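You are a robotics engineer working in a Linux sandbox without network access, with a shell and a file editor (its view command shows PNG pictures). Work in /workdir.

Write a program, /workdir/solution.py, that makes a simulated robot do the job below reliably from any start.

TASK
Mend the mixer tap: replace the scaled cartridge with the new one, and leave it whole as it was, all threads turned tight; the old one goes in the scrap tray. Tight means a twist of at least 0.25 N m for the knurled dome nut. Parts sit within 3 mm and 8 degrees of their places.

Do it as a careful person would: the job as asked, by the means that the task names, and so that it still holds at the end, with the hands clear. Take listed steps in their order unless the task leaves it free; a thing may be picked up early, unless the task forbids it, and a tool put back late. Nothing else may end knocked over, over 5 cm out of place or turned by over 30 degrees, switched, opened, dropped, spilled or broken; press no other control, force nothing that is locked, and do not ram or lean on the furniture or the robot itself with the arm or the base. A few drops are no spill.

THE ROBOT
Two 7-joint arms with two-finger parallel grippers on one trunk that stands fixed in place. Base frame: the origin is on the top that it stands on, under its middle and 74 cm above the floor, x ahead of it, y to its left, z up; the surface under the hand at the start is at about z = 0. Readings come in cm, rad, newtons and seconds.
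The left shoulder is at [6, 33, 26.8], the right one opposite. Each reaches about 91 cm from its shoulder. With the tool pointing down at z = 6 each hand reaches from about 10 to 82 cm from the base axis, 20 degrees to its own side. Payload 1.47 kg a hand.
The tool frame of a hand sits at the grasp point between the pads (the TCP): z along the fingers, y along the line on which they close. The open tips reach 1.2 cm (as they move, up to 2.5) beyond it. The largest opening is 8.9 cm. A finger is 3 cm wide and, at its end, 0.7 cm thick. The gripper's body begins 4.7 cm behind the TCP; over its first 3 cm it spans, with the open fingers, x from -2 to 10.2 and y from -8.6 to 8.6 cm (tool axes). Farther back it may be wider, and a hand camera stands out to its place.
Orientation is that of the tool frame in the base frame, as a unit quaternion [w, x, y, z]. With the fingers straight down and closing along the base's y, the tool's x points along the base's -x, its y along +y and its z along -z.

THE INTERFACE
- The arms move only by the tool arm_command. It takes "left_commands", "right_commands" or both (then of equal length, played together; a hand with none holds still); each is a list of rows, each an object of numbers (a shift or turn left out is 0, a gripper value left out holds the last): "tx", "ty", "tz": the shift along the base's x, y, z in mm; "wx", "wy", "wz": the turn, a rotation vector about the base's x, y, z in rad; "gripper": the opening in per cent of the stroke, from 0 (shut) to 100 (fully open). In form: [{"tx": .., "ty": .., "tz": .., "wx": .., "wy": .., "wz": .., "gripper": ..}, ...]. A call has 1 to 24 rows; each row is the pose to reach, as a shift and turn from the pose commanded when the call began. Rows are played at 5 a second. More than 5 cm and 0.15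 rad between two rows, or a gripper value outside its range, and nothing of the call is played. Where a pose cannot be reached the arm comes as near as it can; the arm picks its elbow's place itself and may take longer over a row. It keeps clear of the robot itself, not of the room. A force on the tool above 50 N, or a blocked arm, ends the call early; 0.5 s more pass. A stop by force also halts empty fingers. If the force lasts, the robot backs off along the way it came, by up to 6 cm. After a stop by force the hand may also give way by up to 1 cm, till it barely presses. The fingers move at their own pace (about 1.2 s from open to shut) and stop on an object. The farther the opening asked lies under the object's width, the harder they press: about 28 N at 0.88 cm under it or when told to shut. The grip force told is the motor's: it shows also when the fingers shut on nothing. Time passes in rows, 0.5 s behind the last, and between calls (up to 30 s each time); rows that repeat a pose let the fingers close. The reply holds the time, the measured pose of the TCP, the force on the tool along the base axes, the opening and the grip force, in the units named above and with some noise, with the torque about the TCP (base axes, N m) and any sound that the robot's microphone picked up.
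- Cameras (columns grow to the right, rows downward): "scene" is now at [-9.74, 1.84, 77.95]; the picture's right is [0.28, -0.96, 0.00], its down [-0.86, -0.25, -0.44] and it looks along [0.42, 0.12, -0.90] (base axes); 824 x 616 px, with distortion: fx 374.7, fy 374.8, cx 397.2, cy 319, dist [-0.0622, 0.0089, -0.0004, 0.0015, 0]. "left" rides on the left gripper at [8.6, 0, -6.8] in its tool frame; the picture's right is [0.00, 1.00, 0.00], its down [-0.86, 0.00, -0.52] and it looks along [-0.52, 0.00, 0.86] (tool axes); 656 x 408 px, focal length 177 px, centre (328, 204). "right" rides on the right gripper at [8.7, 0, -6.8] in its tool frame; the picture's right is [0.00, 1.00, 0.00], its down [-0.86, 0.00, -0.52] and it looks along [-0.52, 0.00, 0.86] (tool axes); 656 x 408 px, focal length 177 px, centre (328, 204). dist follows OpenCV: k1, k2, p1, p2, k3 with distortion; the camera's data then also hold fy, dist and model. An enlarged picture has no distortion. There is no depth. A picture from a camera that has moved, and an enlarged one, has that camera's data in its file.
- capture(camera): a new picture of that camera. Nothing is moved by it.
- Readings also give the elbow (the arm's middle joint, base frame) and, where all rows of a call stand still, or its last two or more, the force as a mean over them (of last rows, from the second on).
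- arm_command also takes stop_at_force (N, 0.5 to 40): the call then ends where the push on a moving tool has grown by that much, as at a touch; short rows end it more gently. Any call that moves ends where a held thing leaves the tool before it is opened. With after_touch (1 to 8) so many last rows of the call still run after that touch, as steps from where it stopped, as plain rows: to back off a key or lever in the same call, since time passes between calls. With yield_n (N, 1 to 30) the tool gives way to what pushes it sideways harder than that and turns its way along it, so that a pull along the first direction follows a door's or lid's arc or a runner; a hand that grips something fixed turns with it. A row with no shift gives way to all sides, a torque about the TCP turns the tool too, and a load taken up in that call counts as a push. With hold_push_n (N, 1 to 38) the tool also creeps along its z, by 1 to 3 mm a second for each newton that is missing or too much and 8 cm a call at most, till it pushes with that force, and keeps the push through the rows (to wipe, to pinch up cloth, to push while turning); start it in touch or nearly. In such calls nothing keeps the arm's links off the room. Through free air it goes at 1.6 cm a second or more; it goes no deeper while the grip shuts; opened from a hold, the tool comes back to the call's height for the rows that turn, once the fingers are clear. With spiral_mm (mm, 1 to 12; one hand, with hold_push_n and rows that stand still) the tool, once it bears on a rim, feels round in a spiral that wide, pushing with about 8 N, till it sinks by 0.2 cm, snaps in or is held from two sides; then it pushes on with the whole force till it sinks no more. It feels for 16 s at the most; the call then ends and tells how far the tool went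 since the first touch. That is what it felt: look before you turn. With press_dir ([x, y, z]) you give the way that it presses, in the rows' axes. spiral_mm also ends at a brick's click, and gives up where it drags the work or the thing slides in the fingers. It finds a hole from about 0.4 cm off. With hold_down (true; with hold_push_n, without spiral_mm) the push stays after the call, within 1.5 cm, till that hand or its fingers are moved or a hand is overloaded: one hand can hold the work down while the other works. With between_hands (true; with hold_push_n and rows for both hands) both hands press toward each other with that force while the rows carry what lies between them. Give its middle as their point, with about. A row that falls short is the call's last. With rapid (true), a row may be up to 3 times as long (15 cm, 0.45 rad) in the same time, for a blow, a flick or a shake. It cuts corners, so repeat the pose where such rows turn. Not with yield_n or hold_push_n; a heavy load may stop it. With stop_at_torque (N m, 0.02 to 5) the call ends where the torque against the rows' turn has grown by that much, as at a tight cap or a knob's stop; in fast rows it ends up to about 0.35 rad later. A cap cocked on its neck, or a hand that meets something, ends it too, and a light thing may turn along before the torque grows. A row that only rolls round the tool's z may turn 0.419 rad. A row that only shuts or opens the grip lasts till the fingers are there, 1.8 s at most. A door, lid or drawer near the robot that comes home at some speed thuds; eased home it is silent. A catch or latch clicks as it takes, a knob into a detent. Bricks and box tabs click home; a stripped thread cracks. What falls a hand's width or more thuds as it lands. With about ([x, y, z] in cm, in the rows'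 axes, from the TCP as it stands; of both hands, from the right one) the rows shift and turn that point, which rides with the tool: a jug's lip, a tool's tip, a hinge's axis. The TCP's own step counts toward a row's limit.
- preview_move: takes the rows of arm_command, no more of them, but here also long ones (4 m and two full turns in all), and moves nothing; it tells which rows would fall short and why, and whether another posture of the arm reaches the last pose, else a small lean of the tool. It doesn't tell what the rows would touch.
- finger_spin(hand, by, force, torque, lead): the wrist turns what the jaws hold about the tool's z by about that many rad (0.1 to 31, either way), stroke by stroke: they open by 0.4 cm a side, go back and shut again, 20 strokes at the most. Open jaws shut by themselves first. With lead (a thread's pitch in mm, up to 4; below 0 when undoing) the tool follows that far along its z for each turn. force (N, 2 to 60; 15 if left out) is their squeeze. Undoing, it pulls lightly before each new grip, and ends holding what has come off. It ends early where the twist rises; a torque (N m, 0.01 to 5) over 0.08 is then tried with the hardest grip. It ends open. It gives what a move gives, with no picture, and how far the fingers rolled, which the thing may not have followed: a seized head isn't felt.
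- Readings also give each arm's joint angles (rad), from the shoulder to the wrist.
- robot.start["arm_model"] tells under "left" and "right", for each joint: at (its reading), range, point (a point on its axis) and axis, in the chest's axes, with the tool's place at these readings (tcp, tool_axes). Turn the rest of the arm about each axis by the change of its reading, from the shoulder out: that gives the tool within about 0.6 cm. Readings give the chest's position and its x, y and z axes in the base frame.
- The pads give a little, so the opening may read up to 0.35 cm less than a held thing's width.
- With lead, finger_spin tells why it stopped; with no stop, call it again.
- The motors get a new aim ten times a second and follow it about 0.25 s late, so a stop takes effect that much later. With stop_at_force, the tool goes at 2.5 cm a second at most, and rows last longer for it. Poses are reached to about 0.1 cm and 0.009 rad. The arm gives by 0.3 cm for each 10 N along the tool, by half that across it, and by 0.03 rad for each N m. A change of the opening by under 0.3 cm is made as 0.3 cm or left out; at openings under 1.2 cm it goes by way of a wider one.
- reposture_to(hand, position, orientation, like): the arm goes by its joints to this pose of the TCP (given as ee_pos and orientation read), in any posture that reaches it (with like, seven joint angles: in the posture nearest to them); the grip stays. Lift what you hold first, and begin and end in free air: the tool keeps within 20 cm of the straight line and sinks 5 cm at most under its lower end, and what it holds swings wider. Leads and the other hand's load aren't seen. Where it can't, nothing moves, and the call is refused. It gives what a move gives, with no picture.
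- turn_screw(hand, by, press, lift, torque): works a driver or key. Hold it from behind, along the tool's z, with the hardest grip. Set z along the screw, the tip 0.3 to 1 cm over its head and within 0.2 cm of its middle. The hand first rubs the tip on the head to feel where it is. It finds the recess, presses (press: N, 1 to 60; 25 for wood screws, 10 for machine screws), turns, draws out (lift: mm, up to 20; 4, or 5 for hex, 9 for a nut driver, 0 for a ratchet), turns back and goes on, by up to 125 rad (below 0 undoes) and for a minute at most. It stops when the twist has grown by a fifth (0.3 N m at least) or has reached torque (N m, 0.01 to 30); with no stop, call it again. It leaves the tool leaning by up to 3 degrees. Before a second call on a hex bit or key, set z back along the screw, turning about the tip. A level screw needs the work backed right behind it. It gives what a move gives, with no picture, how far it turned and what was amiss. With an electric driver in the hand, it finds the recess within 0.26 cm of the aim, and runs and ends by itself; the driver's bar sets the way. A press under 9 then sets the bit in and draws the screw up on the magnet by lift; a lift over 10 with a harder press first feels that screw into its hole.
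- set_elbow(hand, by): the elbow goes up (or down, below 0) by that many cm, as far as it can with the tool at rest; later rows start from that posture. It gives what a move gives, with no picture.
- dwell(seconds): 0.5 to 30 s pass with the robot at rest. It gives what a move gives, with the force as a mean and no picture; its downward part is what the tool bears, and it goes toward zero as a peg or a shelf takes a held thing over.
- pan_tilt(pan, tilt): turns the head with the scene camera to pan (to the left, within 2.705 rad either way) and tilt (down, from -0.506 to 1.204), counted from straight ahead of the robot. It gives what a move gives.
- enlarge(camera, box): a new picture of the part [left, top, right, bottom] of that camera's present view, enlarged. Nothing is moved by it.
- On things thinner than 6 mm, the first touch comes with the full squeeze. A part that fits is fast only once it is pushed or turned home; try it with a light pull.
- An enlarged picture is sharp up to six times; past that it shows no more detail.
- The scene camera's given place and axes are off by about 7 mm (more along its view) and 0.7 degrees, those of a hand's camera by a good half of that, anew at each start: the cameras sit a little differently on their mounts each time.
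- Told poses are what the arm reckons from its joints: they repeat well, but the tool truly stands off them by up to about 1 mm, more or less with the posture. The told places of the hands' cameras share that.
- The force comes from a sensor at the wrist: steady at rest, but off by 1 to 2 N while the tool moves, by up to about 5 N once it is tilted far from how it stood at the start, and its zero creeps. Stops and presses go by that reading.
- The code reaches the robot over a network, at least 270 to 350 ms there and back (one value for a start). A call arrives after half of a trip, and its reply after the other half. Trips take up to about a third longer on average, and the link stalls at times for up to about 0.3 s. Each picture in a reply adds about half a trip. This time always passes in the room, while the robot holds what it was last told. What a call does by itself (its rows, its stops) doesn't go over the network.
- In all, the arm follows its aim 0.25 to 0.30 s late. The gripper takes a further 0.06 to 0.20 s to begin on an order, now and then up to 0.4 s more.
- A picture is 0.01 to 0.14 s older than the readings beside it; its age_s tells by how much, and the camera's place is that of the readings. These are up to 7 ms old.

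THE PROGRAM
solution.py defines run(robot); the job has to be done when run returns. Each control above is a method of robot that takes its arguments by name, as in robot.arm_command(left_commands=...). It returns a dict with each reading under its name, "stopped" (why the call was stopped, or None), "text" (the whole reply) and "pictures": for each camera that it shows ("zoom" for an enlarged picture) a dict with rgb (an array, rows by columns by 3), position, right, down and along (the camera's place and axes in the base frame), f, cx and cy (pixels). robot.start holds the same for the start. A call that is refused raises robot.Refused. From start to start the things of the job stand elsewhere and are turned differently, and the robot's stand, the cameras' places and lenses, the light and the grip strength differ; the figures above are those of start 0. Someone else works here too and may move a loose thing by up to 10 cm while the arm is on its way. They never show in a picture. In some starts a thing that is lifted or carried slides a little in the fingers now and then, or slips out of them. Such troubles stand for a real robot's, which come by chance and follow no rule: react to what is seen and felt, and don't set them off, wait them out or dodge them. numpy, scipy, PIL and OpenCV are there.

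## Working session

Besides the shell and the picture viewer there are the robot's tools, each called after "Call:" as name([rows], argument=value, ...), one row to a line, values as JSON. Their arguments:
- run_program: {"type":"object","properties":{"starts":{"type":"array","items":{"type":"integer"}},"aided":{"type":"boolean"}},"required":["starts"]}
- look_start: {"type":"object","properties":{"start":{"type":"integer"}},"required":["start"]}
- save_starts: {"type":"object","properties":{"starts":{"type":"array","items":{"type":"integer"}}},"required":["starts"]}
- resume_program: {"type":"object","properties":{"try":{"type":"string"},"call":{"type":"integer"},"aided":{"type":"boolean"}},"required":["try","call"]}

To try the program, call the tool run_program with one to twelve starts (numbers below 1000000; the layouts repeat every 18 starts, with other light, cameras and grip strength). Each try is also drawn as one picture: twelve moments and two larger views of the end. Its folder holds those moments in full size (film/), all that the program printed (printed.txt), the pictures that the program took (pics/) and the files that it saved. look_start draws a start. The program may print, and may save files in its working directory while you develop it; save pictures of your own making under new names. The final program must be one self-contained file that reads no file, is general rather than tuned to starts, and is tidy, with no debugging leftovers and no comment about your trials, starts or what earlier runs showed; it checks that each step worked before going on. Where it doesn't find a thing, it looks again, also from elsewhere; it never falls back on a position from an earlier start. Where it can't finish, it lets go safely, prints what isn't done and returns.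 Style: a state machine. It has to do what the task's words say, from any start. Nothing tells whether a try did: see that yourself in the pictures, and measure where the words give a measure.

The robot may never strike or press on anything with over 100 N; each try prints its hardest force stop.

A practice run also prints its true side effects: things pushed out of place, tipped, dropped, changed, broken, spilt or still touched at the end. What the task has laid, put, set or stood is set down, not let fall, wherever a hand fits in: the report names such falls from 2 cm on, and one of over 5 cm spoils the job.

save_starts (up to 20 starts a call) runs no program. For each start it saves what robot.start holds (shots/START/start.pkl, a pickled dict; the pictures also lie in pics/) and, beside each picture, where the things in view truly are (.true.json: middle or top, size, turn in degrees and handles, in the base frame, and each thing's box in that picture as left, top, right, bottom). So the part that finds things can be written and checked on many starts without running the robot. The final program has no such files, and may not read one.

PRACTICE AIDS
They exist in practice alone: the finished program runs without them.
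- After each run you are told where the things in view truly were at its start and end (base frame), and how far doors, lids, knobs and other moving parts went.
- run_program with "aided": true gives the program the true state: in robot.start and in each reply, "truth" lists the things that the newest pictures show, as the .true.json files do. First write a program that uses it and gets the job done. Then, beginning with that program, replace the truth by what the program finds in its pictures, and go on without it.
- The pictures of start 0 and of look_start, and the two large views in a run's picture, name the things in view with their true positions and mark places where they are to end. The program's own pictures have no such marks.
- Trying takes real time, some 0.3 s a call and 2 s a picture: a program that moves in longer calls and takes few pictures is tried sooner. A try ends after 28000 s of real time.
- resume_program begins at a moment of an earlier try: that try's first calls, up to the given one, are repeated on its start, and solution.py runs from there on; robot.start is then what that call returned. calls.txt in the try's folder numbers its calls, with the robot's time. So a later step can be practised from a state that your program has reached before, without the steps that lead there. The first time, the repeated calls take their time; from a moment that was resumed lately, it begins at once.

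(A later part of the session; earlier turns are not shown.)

```bash
cd /workdir; cat src/d_vision.py
```

```text
# ---------------------------------------------------------------- pictures

DIRECTIONS = 8


def ramp(values, zero, one):
    return np.clip((values - zero) / (one - zero), 0, 1)


def camera_pose(picture):
    pose = shift(*picture["position"])
    pose[:3, :3] = Rotation.from_matrix(np.c_[picture["right"], picture["down"], picture["along"]]).as_matrix()
    return pose


class View:
    """A picture with its camera."""

    def __init__(self, picture, correction=np.eye(4), told=None):
        self.rgb = picture["rgb"]
        self.told = camera_pose(picture) if told is None else told
        self.focal = np.array([picture["f"], picture.get("fy", picture["f"])], float)
        self.centre = np.array([picture["cx"], picture["cy"]]) - 0.5
        self.dist = np.array(picture.get("dist", np.zeros(5)), float)
        self.size = np.array(self.rgb.shape[1::-1])
        self.correct(correction)

    def correct(self, correction):
        """Moves the camera by what is known of the error of its mount."""
        self.camera = self.told @ correction
        self.eye = place_of(self.camera)

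    def project(self, points):
        local = (np.asarray(points, float) - self.eye) @ self.camera[:3, :3]
        flat = np.clip(local[..., :2] / np.maximum(local[..., 2:], 1e-3), -2.5, 2.5)
        square = flat[..., :1] ** 2 + flat[..., 1:] ** 2
        return self.centre + self.focal * flat * (1 + square * (self.dist[0] + square * self.dist[1]))

    def scale(self, point):
        """Pixels per cm at a point."""
        return self.focal[0] / max((point - self.eye) @ self.camera[:3, 2], 3.0)

    def shows(self, pixels, border=0):
        return ((pixels >= border) & (pixels <= self.size - 1 - border)).all(-1)

    def on_level(self, pixels, z):
        """Where the rays through some pixels meet a level plane."""
        seen = (np.asarray(pixels, float) - self.centre) / self.focal
        flat = seen
        for _ in range(5):
            square = (flat ** 2).sum(-1, keepdims=True)
            flat = seen / (1 + square * (self.dist[0] + square * self.dist[1]))
        rays = np.concatenate([flat, np.ones_like(flat[..., :1])], -1) @ self.camera[:3, :3].T
        return self.eye + rays * (z - self.eye[2]) / np.minimum(rays[..., 2:], -1e-3)

    def sample(self, image, pixels):
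        """Values of an image of this view's size at some pixels."""
        flat = np.asarray(pixels, np.float32).reshape(-1, 2)
        padded = np.r_[flat, np.zeros((-len(flat) % 512, 2), np.float32)].reshape(-1, 512, 2)
        values = cv2.remap(image, padded[..., 0], padded[..., 1], cv2.INTER_LINEAR, borderMode=cv2.BORDER_REPLICATE)
        return values.reshape((-1,) + image.shape[2:])[:len(flat)].reshape(np.shape(pixels)[:-1] + image.shape[2:])

    def normals(self, points, tangents):
        """The directions in the picture across some edges."""
        along = unit(self.project(points + 0.01 * tangents) - self.project(points))
        return along[:, ::-1] * [1, -1]

    @cached_property
    def colours(self):
        """How much each pixel has of each colour, with the green mat as the standard of light and tint."""
        red, green, blue = np.log(cv2.GaussianBlur(self.rgb, (0, 0), 0.8).astype(np.float32) + 6).transpose(2, 0, 1)
        leafy, warm = 2 * green - red - blue, red - blue
        mat = (leafy > 0.27) & (np.abs(warm) < 0.35)
        tint, level = (np.median(warm[mat]), np.median(green[mat])) if mat.mean() > 0.01 else (0.0, 4.6)
        warm, light = warm - tint, green - level
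        grassy = ramp(leafy, 0.16, 0.28) * ramp(np.abs(warm), 0.4, 0.25)
        ruddy = ramp(-leafy, 0.4, 0.7) * ramp(warm, 0.5, 0.8)
        navy = ramp(-warm, 0.08, 0.2) * ramp(-warm, 0.9, 0.7) * ramp(leafy, 0.25, 0.12) * ramp(light, 0.4, 0.1)
        ground = np.minimum(grassy + ruddy + navy, 1)
        return {"green": grassy, "red": ruddy, "navy": navy, "ground": ground, "bare": 1 - ground,
                "blue": ramp(-warm, 0.5, 0.8),
                "pale": ramp(np.abs(leafy), 0.22, 0.12) * ramp(np.abs(warm), 0.4, 0.25) * ramp(light, -0.3, 0.1),
                "dark": (1 - grassy) * ramp(light, 0.2, -0.2)}

    @cached_property
    def gradients(self):
        """The products of the picture's gradients, in units of a faint edge."""
        smooth = cv2.GaussianBlur(np.log(self.rgb.astype(np.float32) + 25), (0, 0), 1.0)
        across, down = cv2.Sobel(smooth, -1, 1, 0) / 8, cv2.Sobel(smooth, -1, 0, 1) / 8
        products = np.dstack([(across * across).sum(2), (across * down).sum(2), (down * down).sum(2)])
        return products / (0.02 + 2 * np.sqrt(np.median(products[..., 0] + products[..., 2]))) ** 2


def contrast(products, normals):
    """How clear an edge across some normals is, from 0 to 1."""
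    x, y = normals[..., 0], normals[..., 1]
    across = products[..., 0] * x * x + 2 * products[..., 1] * x * y + products[..., 2] * y * y
    along = products[..., 0] + products[..., 2] - across
    strength = np.maximum(np.sqrt(np.maximum(across, 0)) - 1.5 * np.sqrt(np.maximum(along, 0)), 0)
    return strength / (strength + 1)


def moved(pose, motion, frame):
    """A pose after a small shift and turn along the axes of a frame."""
    return frame @ shift(*motion[:3]) @ turn(*motion[3:]) @ inverse(frame) @ pose


class Trace:
    """The edges of a thing that a view should show, and what the picture has within some reach of them."""

    def __init__(self, view, shape, pose, hidden, reach):
        points, tangents = shape.edges(carry(inverse(pose), view.eye))
        placed = carry(pose, points)
        seen = view.shows(view.project(placed), 4) & ~hidden(view, placed)
        self.view, self.points = view, points[seen]
        self.pixels = view.project(placed[seen])
        self.normals = view.normals(placed[seen], tangents[seen] @ pose[:3, :3].T)
        self.scale = view.scale(carry(pose, shape.middle))
        self.noise = 2.0 + 0.03 * self.scale
        self.half = int(np.clip(np.ceil(2 * reach * self.scale), 6, 240))
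        self.ladder = 0.5 * np.arange(-self.half, self.half + 1)
        self.strength = np.zeros((0, len(self.ladder)))
        if seen.any():
            rungs = self.pixels[:, None] + self.ladder[:, None] * self.normals[:, None]
            self.strength = contrast(view.sample(view.gradients, rungs), self.normals[:, None])

    def offsets(self, pose):
        """How many pixels across themselves the edges move when the thing has another pose."""
        return ((self.view.project(carry(pose, self.points)) - self.pixels) * self.normals).sum(1)

    def agreement(self, offsets, slack):
        """The sum of the contrast met with each column of offsets."""
        width = max(1.0, 2 * slack * self.scale)
        near = ndimage.gaussian_filter1d(ndimage.maximum_filter1d(self.strength, 2 * int(width / 2) + 1), width / 2)
        rungs = np.clip(np.round(2 * offsets).astype(int) + self.half, 0, 2 * self.half)
        return np.take_along_axis(near, rungs, 1).sum(0)

    def nearest(self, offsets, slack):
        """The offsets and contrasts of the best edges near some offsets."""
        width = max(1.2, slack * self.scale)
        crests = np.where(self.strength >= ndimage.maximum_filter1d(self.strength, 3), self.strength, 0)
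        merit = crests * np.exp(-0.5 * ((self.ladder - offsets[:, None]) / width) ** 2)
        return self.ladder[merit.argmax(1)], merit.max(1)


class Fit:
    """The pose at which a shape's edges best match a view, and the share of them that is then met.

    The spread tells how far the first pose may be off, along and about the axes of a frame.
    """

    def __init__(self, shape, view, pose, spread, hidden, frame=None):
        frame = shift(*carry(pose, shape.middle)) if frame is None else frame
        spread = np.maximum(spread, 1e-4)
        prior, motion = np.diag(spread ** -2.0), np.zeros(6)
        draws = np.random.default_rng(0).normal(size=(6, 1500))
        reach = 2 * max(spread[:3].max(), spread[3:].max() * shape.radius, 0.05)
        while True:
            self.pose = moved(pose, motion, frame)
            trace = Trace(view, shape, self.pose, hidden, 1.5 * reach)
            self.count, self.support = len(trace.points), 0.0
            if self.count < 12:
                return
            if reach < 0.04:
                break
            rates = np.column_stack([trace.offsets(moved(pose, motion + step, frame)) / 1e-3
                                     for step in 1e-3 * np.eye(6)])
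            stiffness = rates.T @ rates / self.count / (trace.scale * reach / 2.5) ** 2
            steps = np.linalg.cholesky(np.linalg.inv(stiffness + prior)) @ draws
            merits = trace.agreement(rates @ steps, reach / 6) / self.count
            step = steps[:, np.argmax(merits - 0.002 * (((motion + steps.T) / spread) ** 2).sum(1))]
            for _ in range(2):
                targets, weights = trace.nearest(rates @ step, reach / 6)
                weighted = rates.T * (weights / trace.noise) ** 2
                step = np.linalg.solve(prior + weighted @ rates, weighted @ targets - prior @ motion)
            motion, reach = motion + step, reach / 2.5
        self.support = float(ramp(trace.nearest(np.zeros(self.count), 0.05)[1], 0.2, 0.5).mean())


def best_fit(shape, view, starts, spreads, hidden, merit, frame=None):
    """The best fit from some starts with the first spread, or with a wider one where that is clearly better."""
    best = max((Fit(shape, view, start, spreads[0], hidden, frame) for start in starts), key=merit)
    for spread in spreads[1:]:
        freer = Fit(shape, view, best.pose, spread, hidden, frame)
        if merit(freer) > merit(best) + 0.06:
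            best = freer
    return best


class Search:
    """Tries a shape at many places and turns in one view, by its colours and edges."""

    def __init__(self, view, shape, hidden):
        self.view, self.shape = view, shape
        columns, rows = np.meshgrid(*(np.arange(1.5, size, 4) for size in view.size))
        covered = hidden(view, view.on_level(np.c_[columns.ravel(), rows.ravel()], 1.5)).reshape(rows.shape)
        self.open = cv2.resize(1 - covered.astype(np.float32), tuple(view.size))
        self.open[[0, -1]] = self.open[:, [0, -1]] = 0
        self.colours = {colour: share * self.open for colour, share in view.colours.items()}
        angles = np.arange(DIRECTIONS) * np.pi / DIRECTIONS
        self.edges = np.float32([contrast(view.gradients, normal) for normal in np.c_[np.cos(angles), np.sin(angles)]])

    def guesses(self, rests, places, step, count):
        """The most likely poses on some places that lie a step apart, as (score, pose)."""
        view, shape = self.view, self.shape
        span, height = 0.5 * shape.radius, min(0.5 * shape.middle[2], 2.0)
        inside, outside = (view.sample(self.colours[shape.spots[0][0]], view.project(places[:, None] + probes))
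                           for probes in (grid(*[np.linspace(-span, span, 5)] * 2, [height]),
                                          circle(shape.radius + 1.5, height, 16)))
        votes = inside.mean(1) * (1 - outside.mean(1)) ** 4
        found = []
        while len(found) < count and votes.max(initial=0) > 0.03:
            distances = np.linalg.norm(places - places[votes.argmax()], axis=1)
            found.append(self.best_in(rests, places[distances < 0.6 * shape.radius + 1.0], step)[0])
            votes[distances < 0.6 * shape.radius + 0.5] = 0
        return found

    def best_in(self, rests, places, step):
        """The best (score, pose) on some close places for each way of lying, the best first."""
        centre = places.mean(0)
        scale = self.view.scale(centre + self.shape.middle * [0, 0, 1])
        width = 2 * int(np.clip(round(0.6 * step * scale), 1, 30)) + 1
        edges = np.array([cv2.dilate(each, np.ones((width, width), np.uint8)) * self.open for each in self.edges])
        found = []
        for rest in rests:
            pose, shifts = shift(*centre) @ rest, places - centre
            scores = self.outline(pose, shifts, edges) * self.tint(pose, shifts)
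            found.append((scores.max(), shift(*places[scores.argmax()]) @ rest))
        kinds = {}
        for score, pose in sorted(found, key=lambda guess: -guess[0]):
            kinds.setdefault(round(2 * tilt_of(pose)), (score, pose))
        return list(kinds.values())

    def mean(self, images, points, shifts, layers=0):
        """The mean of some images at some points, for each shift of them; it counts less where much is hidden."""
        columns, rows = np.clip(self.view.project(shifts[:, None] + points) + 0.5, 0, self.view.size - 1).astype(int).T
        return images[layers, rows, columns].sum(0) / np.maximum(self.open[rows, columns].sum(0), 0.6 * len(points))

    def outline(self, pose, shifts, edges):
        """How well some edge images agree with the shape at some shifts from a pose, from 0 to 1."""
        points, tangents = self.shape.edges(carry(inverse(pose), self.view.eye))
        if len(points) < 8:
            return np.zeros(len(shifts))
        chosen = np.linspace(0, len(points) - 1, min(len(points), 70)).astype(int)
        points = carry(pose, points[chosen])
        normals = self.view.normals(points, tangents[chosen] @ pose[:3, :3].T)
        layers = np.round(np.arctan2(normals[:, 1], normals[:, 0]) / np.pi * DIRECTIONS).astype(int) % DIRECTIONS
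        return self.mean(edges, points, shifts, layers[:, None])

    def tint(self, pose, shifts=np.zeros((1, 3))):
        """How well the colours agree with the shape at some shifts from a pose, from 0 to 1."""
        eye = carry(inverse(pose), self.view.eye)
        spots = [(colour, carry(pose, each)) for colour, each in self.shape.seen_spots(eye)]
        if not len(spots[0][1]):
            return np.zeros(len(shifts))
        if all(colour != "green" for colour, _ in spots):
            spots.append(("ground", self.around(pose)))
        shares = np.array([self.mean(self.colours[colour][None], each, shifts) for colour, each in spots if len(each)])
        return np.sqrt(shares.mean(0) * (0.2 + 0.8 * shares.min(0)))

    def around(self, pose):
        """Points on the ground that are seen just outside the shape."""
        pixels = self.view.project(carry(pose, self.shape.corners))
        outward = circle(1.0, count=14)[:, :2]
        rim = pixels[(pixels @ outward.T).argmax(0)] + 0.8 * self.view.scale(place_of(pose)) * outward
        return self.view.on_level(rim, 0.0)


class Mat:
    """A map of where the table's green mat has been seen."""

    CELL, LOW, HIGH = 0.5, np.array([-20.0, -95.0]), np.array([100.0, 95.0])

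    def __init__(self):
        xs, ys = (np.arange(low, high, self.CELL) for low, high in zip(self.LOW, self.HIGH))
        self.points = grid(xs, ys, [0]).reshape(len(xs), len(ys), 3)
        self.seen = np.zeros(self.points.shape[:2], bool)
        self.depth = np.zeros(self.seen.shape)
        bearings = np.radians(np.arange(-45, 46, 15))
        self.ahead = np.c_[np.cos(bearings), np.sin(bearings), 0 * bearings]
        self.limits = np.zeros(len(bearings))

    def add(self, view):
        pixels = view.project(self.points)
        green = (view.sample(view.colours["green"], pixels) > 0.9) & view.shows(pixels, 3)
        self.seen |= ndimage.binary_opening(green, iterations=4)
        labels, count = ndimage.label(self.seen)
        if count:
            table = labels == 1 + np.argmax(np.bincount(labels.ravel())[1:])
            self.limits = (self.points[table] @ self.ahead.T).max(0)
            hull = cv2.convexHull(np.argwhere(table)[:, ::-1].astype(np.int32))
            inside = cv2.fillConvexPoly(np.zeros(table.shape, np.uint8), hull, 1)
            self.depth = ndimage.distance_transform_edt(np.pad(inside, 1))[1:-1, 1:-1] * self.CELL

    def room_ahead(self, points):
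        """How far points lie before the mat's far edge, where a wall may stand."""
        return (self.limits - points @ self.ahead.T).min(1)

    def margin(self, points):
        """How far points lie inside the mat's edge."""
        cells = np.clip(np.round((points[..., :2] - self.LOW) / self.CELL), 0, np.array(self.depth.shape) - 1).astype(int)
        return self.depth[cells[..., 0], cells[..., 1]]

    def places(self, step, centre=(0, 0), radius=np.inf):
        """Points on the mat, a step apart."""
        every = max(1, round(step / self.CELL))
        points = self.points[::every, ::every][self.depth[::every, ::every] > 0]
        return points[np.linalg.norm(points[:, :2] - np.asarray(centre)[:2], axis=1) < radius]
```

```bash
cd /workdir; cat src/e_plan.py src/f_eyes.py
```

```text
# ---------------------------------------------------------------- grips

HOVER = 4.5
SPARE_OPENING = 1.8
MOST_LEAN = 1.15


class Grip(NamedTuple):
    """A way to hold a part: the tool's pose in its frame. A square grip is the one for fitting it to the tap."""

    tool: np.ndarray
    width: float
    cost: float = 0.0
    square: bool = False


def grips_at(centre, width, costs, fits=False, frame=np.eye(4)):
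    """Grips from all sides on a place of a part; costs are by the turn of the closing line, in degrees."""
    grips = []
    for (yaw, cost), pitch in itertools.product(costs.items(), np.arange(-180, 180, 7.5)):
        towards = shift(*centre) @ frame @ turn(z=np.radians(yaw)) @ DOWN @ turn(y=np.radians(pitch))
        for aside, depth, extra in ((0, 1.0, 0), (0, 0.55, 0.7), (-0.8, 0.55, 1.5), (0.8, 0.55, 1.5)):
            grips.append(Grip(towards @ shift(x=aside, z=depth - tip_reach(width)), width, cost + extra,
                              fits and pitch == 0 and extra == 0 and cost < 2))
    return grips


def cartridge_grips():
    return (grips_at((0, 0, 5.5), 1.0, {90: 0, -90: 0, 0: 0.6, 180: 0.6}, fits=True)
            + grips_at((0, 0, 1.5), 3.5, dict.fromkeys(range(0, 360, 30), 3.0)))


GRIPS = {"lever": grips_at((0, 0, 1.35), 3.8, {yaw: min(3.0, 0.05 * abs(abs(yaw) - 90)) for yaw in range(-180, 180, 15)},
                           fits=True)
         + grips_at((0, -3.9, 2.6), 2.1, {90: 4.0, -90: 4.0})
         + grips_at((0, -3.9, 2.6), 0.65, {90: 4.0, -90: 4.0}, frame=turn(y=np.pi / 2)),
         "nut": grips_at((0, 0, 1.35), 5.25, dict.fromkeys(range(0, 360, 15), 0.0), fits=True),
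         "old": cartridge_grips()}
GRIPS["new"] = GRIPS["old"]


def lean_of(tool):
    return np.arccos(np.clip(-tool[..., 2, 2], -1.0, 1.0))


def clears_ground(tools, width, level=0.0):
    """Whether the hand stays off the ground at some poses, both open and shut on a width."""
    balls = np.r_[finger_balls(width), finger_balls(width + SPARE_OPENING), PALM_BALLS + [0, 0, 0, 0.5]]
    return (tools[..., 2, :3] @ balls[:, :3].T + tools[..., 2, 3:] - balls[:, 3]).min(-1) > level + 0.2


def fits_round(name, grip):
    """Whether the hand can come to a grip and shut with nothing but its pads touching the part."""
    coming = [moved_balls(shift(z=-back), hand_balls(grip.width + SPARE_OPENING)) for back in (0, 1.2, 2.4, 3.6)]
    balls = moved_balls(grip.tool, np.vstack(coming + [finger_balls(grip.width + 0.4)]))
    return SHAPES[name].gap(balls[:, :3], balls[:, 3]) > 0


def stance(name, grip):
    """The most upright pose in which a part can be set on the ground with a grip, or None."""
    axis, angle = unit(np.cross(grip.tool[:3, 2], [0, 0, -1.0])), lean_of(grip.tool)
    for tilt in np.arange(max(0.0, angle - MOST_LEAN), angle + 0.05, 0.05):
        pose = SHAPES[name].grounded(turn(*axis * tilt))
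        if clears_ground(pose @ grip.tool, grip.width):
            return pose
    return None


def level_stance(name, pose):
    """The pose on the ground, upright or lying, that is nearest to a pose."""
    axis = unit(np.cross(pose[:3, 2], [0, 0, 1.0]))
    return SHAPES[name].grounded(turn(*axis * wrapped(tilt_of(pose), np.pi / 2)) @ pose)


# ---------------------------------------------------------------- the room

class Misfit(NamedTuple):
    aside: float
    up: float
    tilt: float
    yaw: float

    def within(self, up):
        return self.aside < 0.28 and self.up < up and self.tilt < 0.07 + 0.1 * up and abs(self.yaw) < 0.11


class Room:
    """What is known of the table and of the things on it, and where a hand may go."""

    def __init__(self, arms):
        self.arms, self.mat, self.poses, self.last_seen = arms, Mat(), {}, {}

    def set_tap(self, pose):
        """Notes the pose of the tap while it is still whole."""
        self.poses["tap"] = pose
        self.poses.update({name: self.seat(name) for name in ("old", "nut", "lever")})

    def other(self, arm):
        return next(each for each in self.arms if each is not arm)

    def seat(self, name):
        return self.poses["tap"] @ shift(z=SEAT_HEIGHT[name])

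    def over_tap(self, pose, aside=2):
        return "tap" in self.poses and pose[2, 3] > 7 and np.hypot(*(pose - self.poses["tap"])[:2, 3]) < aside

    def on_tap(self, name):
        return self.over_tap(self.poses[name])

    def misfit(self, name):
        """How far a part on the tap is from its seat: aside, up, tilted and turned."""
        pose = inverse(self.seat(name)) @ self.poses[name]
        return Misfit(np.hypot(*pose[:2, 3]), pose[2, 3], tilt_of(pose), wrapped(yaw_of(pose), PERIOD[name]))

    def in_tray(self, name):
        middle = carry(inverse(self.poses["tray"]) @ self.poses[name], SHAPES[name].middle)
        return bool((np.abs(middle) < [5.5, 4.5, 4.5]).all())

    def ground(self, places, name):
        """Some places where a thing may lie: for a part they are raised on the tap's plate and in the tray."""
        places = np.array(places, float) * [1, 1, 0]
        for base, half, level in (("tap", (7, 6), PLATE_TOP), ("tray", (6, 5), TRAY_FLOOR)):
            if name in PARTS and base in self.poses:
                places[(np.abs(carry(inverse(self.poses[base]), places)[:, :2]) < half).all(1), 2] = level
        return places

    def hider(self, *skip, without=None):
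        """A test of which points the robot (without one arm) and the things (but some) hide from a view."""
        poses = {**self.poses, **{arm.held: arm.load_pose for arm in self.arms if arm.held}}
        things = [(SHAPES[name], inverse(pose), -1.5 if name == "leaflet" else 0.0)
                  for name, pose in poses.items() if name not in skip]
        robot = np.vstack([arm.foot if arm is without else arm.balls() for arm in self.arms])

        def hidden(view, points):
            balls = robot[np.linalg.norm(robot[:, :3] - view.eye, axis=1) > robot[:, 3] + 1.5]
            rays, centres = points - view.eye, balls[:, :3] - view.eye
            lengths = np.linalg.norm(rays, axis=1, keepdims=True)
            ahead = rays @ centres.T / lengths
            misses = (centres ** 2).sum(1) - ahead ** 2 + (ahead - np.clip(ahead, 0, lengths)) ** 2
            covers = [(misses < balls[:, 3] ** 2).any(1)] + [solid.entry(view.eye, points) < 1 for solid in CAMERA_MAST]
            covers += [shape.hides(carry(into, view.eye), carry(into, points), depth) for shape, into, depth in things]
            return np.any(covers, axis=0)

        return hidden

    def gap(self, balls, skip=()):
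        """The least distance of some balls from the things, and from the wall behind the table."""
        points, radii = balls[:, :3], balls[:, 3]
        gaps = [SHAPES[name].gap(carry(inverse(pose), points), radii)
                for name, pose in self.poses.items() if name not in skip]
        return min(gaps + [(self.mat.room_ahead(points) - radii).min()])

    def robot_gap(self, arm, balls, guarded=None):
        """The least distance of some balls at the end of one arm from the mast and, if need be larger, from the arms."""
        arms = np.vstack([each.foot if each is arm else each.balls() for each in self.arms])
        gaps = [(solid.distance(balls[:, :3]) - balls[:, 3]).min() for solid in CAMERA_MAST]
        return min(*gaps, ball_gap(balls if guarded is None else guarded, arms))

    def strain(self, arm, tool, opening, skip=()):
        """How awkward a pose of the hand is, from 0 up; None where it is out of reach or touches something."""
        fingers, palm = moved_balls(tool, finger_balls(opening)), moved_balls(tool, PALM_BALLS)
        gap = min(self.gap(fingers, skip), self.gap(palm) - 0.5)
        own = self.robot_gap(arm, np.r_[fingers, palm], moved_balls(tool, guard_balls(opening)))
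        if gap < 0.2 or own < -0.8:
            return None
        joints = arm.posture(tool)
        if joints is None or self.gap(arm.link_balls(joints)) < 0.5:
            return None
        return (max(0, 2.5 - gap) + 0.5 * max(0, 5 - own) + 3 * max(0, abs(joints[6]) - 2.0) + 0.15 * abs(joints[6])
                + 8 * max(0, joints[3] - 2.9) + 4 * max(0, 1.35 - joints[3]))

    def path(self, arm, goal, opening):
        """The poses up and round the arm's foot to over a goal, as low as is clear, and those down to it; or None."""
        start, ends = arm.aim, []
        for tool, near in ((start, -arm.sense * arm.reading("joint angles")[6]), (goal, 0.0)):
            reach, bearing = arm.polar(tool[:3, 3])
            roll = near + wrapped(yaw_of(tool) - bearing - near)
            ends.append((np.array([reach, bearing, roll]), inverse(standing(*tool[:3, 3], yaw_of(tool))) @ tool))
        (first, first_lean), (last, last_lean) = ends
        length = np.hypot(last[0] - first[0], (last[1] - first[1]) * max(first[0], last[0]))
        angle = abs(last[1:].sum() - first[1:].sum()) + apart(first_lean, last_lean)[1]
        level = []
        for share in np.linspace(0, 1, 2 + int(max(length / 3.0, angle / 0.13))):
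            reach, bearing, roll = first + share * (last - first)
            x, y = arm.shoulder[:2] + reach * np.array([np.cos(bearing), np.sin(bearing)])
            level.append(standing(x, y, 0, bearing + roll) @ blend(first_lean, last_lean, share))

        def swept(poses, balls=arm.end_balls(opening)):
            return np.vstack([moved_balls(pose, balls) for pose in poses])

        guard = np.r_[guard_balls(opening), arm.load_balls()]
        at_ends = min(0.5, self.gap(swept([start, goal])) - 0.05)
        own_at_ends = min(0.0, self.robot_gap(arm, swept([start, goal]), swept([start, goal], guard)) - 0.05)
        sweep, guard_sweep = swept(level), swept(level, guard)
        lowest = (8.0 if length > 4 else 3.0) - (sweep[:, 2] - sweep[:, 3]).min()
        for height in np.arange(max(start[2, 3], goal[2, 3], lowest), 47.0, 1.5):
            raised = [each + [0, 0, height, 0] for each in (sweep, guard_sweep)]
            if self.gap(raised[0]) > min(2.0, max(at_ends, 0.3 * length)) and self.robot_gap(arm, *raised) > own_at_ends:
                across = [shift(z=height) @ pose for pose in level]
                up, down = straight(start, across[0]), straight(across[-1], goal)
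                return (up + across[1:], down) if self.gap(swept(up + down)) >= at_ends else None
        return None

    def retreats(self, arm, places):
        """High poses of a hand with their postures, those first at which the arm is far from the air over some places."""
        def crowding(joints):
            balls = arm.balls_at(STROKE, *joints)[len(arm.foot):]
            balls = balls[balls[:, 3] > 3]
            gaps = np.linalg.norm(balls[:, None, :2] - np.array(places)[:, :2], axis=2) - balls[:, 3:]
            return np.exp(-gaps / 6).max(1).sum() + 0.05 * abs(joints[2]) + 10 * (self.gap(balls) < 3)

        options = []
        for reach, bearing in itertools.product((26, 36), np.radians(np.arange(-120, 121, 15))):
            tool = standing(*arm.shoulder[:2], 38, bearing) @ shift(x=reach) @ DOWN
            strain = self.strain(arm, tool, STROKE)
            if strain is not None:
                postures = (arm.posture(tool, swivel) for swivel in (0, -0.6, 0.6, -1.2, 1.2))
                joints = min((each for each in postures if each is not None), key=crowding)
                outside = self.mat.margin(place_of(tool)) == 0
                options.append((strain + 10 * crowding(joints) + 2 * outside + 0.02 * apart(tool, arm.aim)[0], (tool, joints)))
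        return cheapest(options)

    def free_spots(self, arm, name):
        """Places on the bare mat where an arm can stand a part and take it up again, roomy and near the tap first."""
        tap = place_of(self.poses["tap"])
        places, options, spots = self.mat.places(2.0, tap, 50), [], []
        for place, margin in zip(places, self.mat.margin(places)):
            reach = arm.polar(place)[0]
            if place[0] > 10 and 24 < reach < 60:
                column = np.array([[*place[:2], 2, 3.0], [*place[:2], 9, 4.5], [*place[:2], 16, 6.0]])
                gap = min(self.gap(column, [name]), self.robot_gap(arm, column) - 2, margin - 5)
                cost = 0.1 * np.linalg.norm(place - tap) + 0.6 * max(0, 6 - gap) + 0.2 * max(0, 30 - reach)
                options.append((cost if gap > 0 else None, place))
        for place in cheapest(options):
            if all(np.linalg.norm(place - spot) > 3.5 for spot in spots):
                spots.append(place)
        return spots

    def tray_spots(self):
        return carry(self.poses["tray"], sorted(grid((0, -1.7, 1.7, -3.4, 3.4), (0, -2.4, 2.4), [TRAY_FLOOR]).tolist(),
                                                key=lambda spot: np.hypot(*spot[:2])))

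    def placings(self, arm, name, grip, pose, spots, room):
        """The ways to set a part down on some spots in a stance, with some room round it, as (strain, pose)."""
        hand_yaw = yaw_of(pose @ grip.tool)
        for spot in spots:
            bearing = arm.polar(spot)[1]
            options = []
            for roll in np.radians([0, 30, -30, 60, -60, 90, -90, 120, -120, 145, -145]):
                placed = standing(*spot, bearing + roll - hand_yaw) @ pose
                outline = moved_balls(placed, SHAPES[name].balls)
                outline[:, 2] = np.maximum(outline[:, 2], 1.5)
                if min(self.gap(outline, [name]), self.robot_gap(arm, outline)) > room:
                    strain = self.strain(arm, placed @ grip.tool, grip.width + SPARE_OPENING, [name])
                    if strain is not None and arm.posture(shift(z=6) @ placed @ grip.tool) is not None:
                        options.append((strain, placed))
                if len(options) == 3:
                    break
            yield from sorted(options, key=lambda option: option[0])

    def seatings(self, arm, name, grip):
        """The ways to fit a part to the tap with a grip, as (strain, pose)."""
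        seats = [self.seat(name) @ turn(z=angle) for angle in ALIKE_TURNS[name]]
        for seat in sorted(seats, key=lambda seat: abs(arm.roll(seat @ grip.tool))):
            strain = self.strain(arm, seat @ grip.tool, grip.width + SPARE_OPENING, PARTS)
            if strain is not None:
                yield strain, seat

    def grips(self, arm, name, rate):
        """The grips by which an arm can take a part, the best first; rate(grip) is a further cost, or None."""
        pose, grips = self.poses[name], GRIPS[name]
        tools, widths = pose @ np.array([grip.tool for grip in grips]), np.array([grip.width for grip in grips])
        usable = (lean_of(tools) < MOST_LEAN) & (np.abs(tools[:, 2, 1]) < 0.3 + np.sin(tilt_of(pose)) * self.on_tap(name))
        if name in ("old", "new") and tilt_of(pose) > 0.8:
            usable &= widths > 2
        for width in np.unique(widths):
            usable[widths == width] &= clears_ground(tools[widths == width], width)

        def access(grip):
            tool = pose @ grip.tool
            if not fits_round(name, grip) or arm.posture(tool @ shift(z=-HOVER)) is None:
                return None
            return self.strain(arm, tool, grip.width + SPARE_OPENING, [name])

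        return cheapest_by_stages(((grips[i].cost + 3 * lean_of(tools[i]) + 2 * abs(tools[i, 2, 1]), grips[i])
                                   for i in np.flatnonzero(usable)), rate, access)


# ---------------------------------------------------------------- seeing

CAMERAS = ("scene", "left", "right")
SEARCH_STEP = {"leaflet": 2.0, "whole": 1.0, "tray": 1.0}
MISTAKEN_TURNS = {"old": range(30, 180, 30), "new": range(30, 180, 30), "tray": [90]}
CREDIBLE, CERTAIN = 0.45, 0.7


class Sighting(NamedTuple):
    merit: float
    pose: np.ndarray


class Eyes:
    """Takes pictures and measures the things in them."""

    def __init__(self, link, room):
        self.link, self.room = link, room
        self.arms = {arm.side: arm for arm in room.arms}
        self.first = dict(link.pictures)
        self.mounts = {side: inverse(arm.pose) @ camera_pose(self.first[side]) for side, arm in self.arms.items()}
        self.corrections = dict.fromkeys(CAMERAS, np.eye(4))
        self.calibrated = set()

    def wide(self, camera):
        if camera not in self.link.pictures:
            self.link.pictures[camera] = self.link.call("capture", camera=camera)["pictures"][camera]
        return View(self.link.pictures[camera], self.corrections[camera])

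    def foreseen(self, side, tool):
        """The geometry of a hand camera's view with the tool at a pose."""
        return View(self.first[side], self.corrections[side], tool @ self.mounts[side])

    def close_up(self, camera, points, margin):
        """An enlarged view of some points with a margin round them."""
        view = self.wide(camera) if camera == "scene" else self.foreseen(camera, self.arms[camera].pose)
        pixels = np.clip(view.project(points), 0, view.size)
        spans = np.ptp(pixels, axis=0) / 2 + margin * view.scale(points.mean(0))
        half = view.size * np.clip((spans / view.size).max(), 1 / 12, 0.5)
        if half[0] > 0.4 * view.size[0]:
            return self.wide(camera)
        centre = np.clip((pixels.max(0) + pixels.min(0)) / 2, half, view.size - half)
        reply = self.link.call("enlarge", camera=camera, box=np.r_[centre - half, centre + half].tolist())
        return View(reply["pictures"]["zoom"], self.corrections[camera])

    def examine(self, name, camera, guess):
        """What a close-up shows of a thing near a guess."""
        view = self.close_up(camera, carry(guess, SHAPES[name].corners), 2.0)
        sight = self.on_the_tap if name in PARTS and self.room.over_tap(guess) else self.on_the_table
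        merit, pose = sight(name, view, guess)
        alike = [pose @ turn(z=angle) for angle in ALIKE_TURNS.get(name, [0])]
        return Sighting(merit, min(alike, key=lambda each: apart(each, guess)[1]))

    def on_the_table(self, name, view, guess):
        shape, step, hidden = SHAPES[name], SEARCH_STEP.get(name, 0.5), self.room.hider(name)
        search = Search(view, shape, hidden)

        def merit(fit):
            return fit.support * search.tint(fit.pose)[0]

        offsets = step * np.arange(-4, 5)
        places = self.room.ground(carry(guess, shape.middle) + grid(offsets, offsets, [0]), name)
        starts = [pose for _, pose in search.best_in(RESTS[name], places, step)]
        level = (0.8 * step, 0.8 * step, 0.2 if name in ("whole", "leaflet") else 0.06, 0.01, 0.01, 0.1)
        fit = best_fit(shape, view, starts, [level], hidden, lambda each: merit(each) * each.count ** 0.25)
        starts = [fit.pose @ turn(z=np.radians(angle)) for angle in (0, *MISTAKEN_TURNS.get(name, ()))]
        fit = best_fit(shape, view, starts, [level] + [(0.4, 0.4, 0.3, 0.15, 0.15, 0.1)] * (name in PARTS), hidden, merit)
        return Sighting(merit(fit), fit.pose)

    def on_the_tap(self, name, view, guess):
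        def merit(fit):
            return fit.support ** 2 * min(1.0, fit.count / 50)

        slack = 0.02 if view.scale(place_of(guess)) > 20 else 0.5
        turns = {"lever": (0, -25, 25), "nut": [0]}.get(name, (0, 45, 90, 135))
        starts = [self.room.seat(name) @ standing(0, 0, height, np.radians(angle))
                  for height in np.arange(0, 3.1, 0.75) for angle in turns]
        spreads = [(slack, slack, 0.35, 0, 0, 0.15), (0.2, 0.2, 0.2, 0.05, 0.05, 0.1), (0.4, 0.4, 0.4, 0.2, 0.2, 0.1)]
        fit = best_fit(SHAPES[name], view, starts, spreads, self.room.hider(name), merit)
        return Sighting(merit(fit), fit.pose)

    def seek(self, name, near, duds):
        """The best sighting of a thing in the present views of all cameras, but not at some poses that were duds.

        Near is where the thing was last, or None.
        """
        def new(pose, others):
            return all(np.linalg.norm(np.ptp([carry(each, SHAPES[name].middle) for each in (pose, other)], axis=0)) > 3
                       for other in others)

        step, guesses = SEARCH_STEP.get(name, 0.5), []
        places = self.room.ground(self.room.mat.places(step), name)
        places = places[np.all([np.linalg.norm(places - arm.foot[0, :3], axis=1) > 8 for arm in self.room.arms], axis=0)]
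        if name in PARTS and near is not None and self.room.over_tap(near, 8):
            guesses += [(-2.0, (side, self.room.seat(name))) for side in self.calibrated]
        for camera in CAMERAS:
            search = Search(self.wide(camera), SHAPES[name], self.room.hider(name))
            trust = 0.1 * (camera in self.calibrated) - 0.05 * (camera == "scene")
            guesses += [(-score - trust, (camera, pose))
                        for score, pose in search.guesses(RESTS[name], places, step, 5) if score > 0.25]
        best, examined = Sighting(0.0, np.eye(4)), {camera: list(duds) for camera in CAMERAS}
        for camera, pose in itertools.islice((each for each in cheapest(guesses) if new(each[1], examined[each[0]])), 4):
            best = max(best, self.examine(name, camera, pose), key=lambda sighting: sighting.merit)
            examined[camera].append(pose)
            if best.merit > CERTAIN:
                break
        return best

    def has_sight_of(self, arm, name):
        """Whether nothing stands between a hand's camera and a thing."""
        points = carry(self.room.poses[name], SHAPES[name].points)
        return self.room.hider(name)(self.foreseen(arm.side, arm.pose), points).mean() < 0.4

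    def shows_mat(self, side, points):
        """Whether a hand's camera sees the mat at those of some points that it can see."""
        view = self.wide(side)
        pixels = view.project(points)
        seen = view.shows(pixels) & ~self.room.hider()(view, points)
        return (view.sample(view.colours["green"], pixels)[seen] < 0.5).sum() < 0.12 * len(points)

    def measure_load(self, arm):
        """Measures how a part lies between the fingers; tells whether that could be seen."""
        name = arm.held
        view = self.close_up(arm.side, carry(arm.load_pose, SHAPES[name].corners), 1.5)
        tool = view.told @ inverse(self.mounts[arm.side])
        twist = 0.03 if name == "lever" else 0.0
        spreads = [(0.04, 0.02, 0.3, 0, 0.005, twist), (0.25, 0.04, 0.25, 0.01, 0.08, twist),
                   (0.5, 0.04, 0.5, 0.02, 0.25, twist)]
        fit = best_fit(SHAPES[name], view, [tool @ inverse(arm.hold.tool)], spreads, self.room.hider(name),
                       lambda fit: fit.support, tool @ shift(z=1.3))
        if fit.support > CREDIBLE:
            arm.hold = arm.hold._replace(tool=inverse(fit.pose) @ tool)
        return fit.support > CREDIBLE

    def calibrate(self, side, shape, shots):
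        """Finds the error of a camera's mount from some (view, hider) of the tap, and gives the tap's pose."""
        first = standing(*self.room.poses["tap"][:2, 3], 0, yaw_of(self.room.poses["tap"]))
        poses = [Fit(shape, view, first, (1.0, 1.0, 0.5, 0.01, 0.01, 0.04), hidden).pose for view, hidden in shots]
        errors, spread = np.zeros(10), np.array([0.4, 0.4, 0.4, 0.01, 0.01, 0.01, 2.0, 2.0, 0.03, 0.1])

        def misses(trial):
            for trace in traces:
                trace.view.correct(shift(*trial[:3]) @ turn(*trial[3:6]))
            return np.concatenate([(trace.offsets(first @ standing(*trial[6:])) - targets) * weights * 4 / trace.noise
                                   for trace, (targets, weights) in zip(traces, matches)] + [trial / spread])

        for slack in (0.1, 0.08, 0.04):
            traces = [Trace(view, shape, pose, hidden, 4 * slack) for (view, hidden), pose in zip(shots, poses)]
            matches = [trace.nearest(np.zeros(len(trace.points)), slack) for trace in traces]
            errors = least_squares(misses, errors, x_scale=spread, loss="soft_l1").x
            misses(errors)
            poses = [first @ standing(*errors[6:])] * len(shots)
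        if ramp(np.concatenate([weights for _, weights in matches]), 0.2, 0.5).mean() < 0.55:
            raise Setback("the views of the tap do not agree")
        self.corrections[side] = shift(*errors[:3]) @ turn(*errors[3:6])
        self.calibrated.add(side)
        return poses[0]
```

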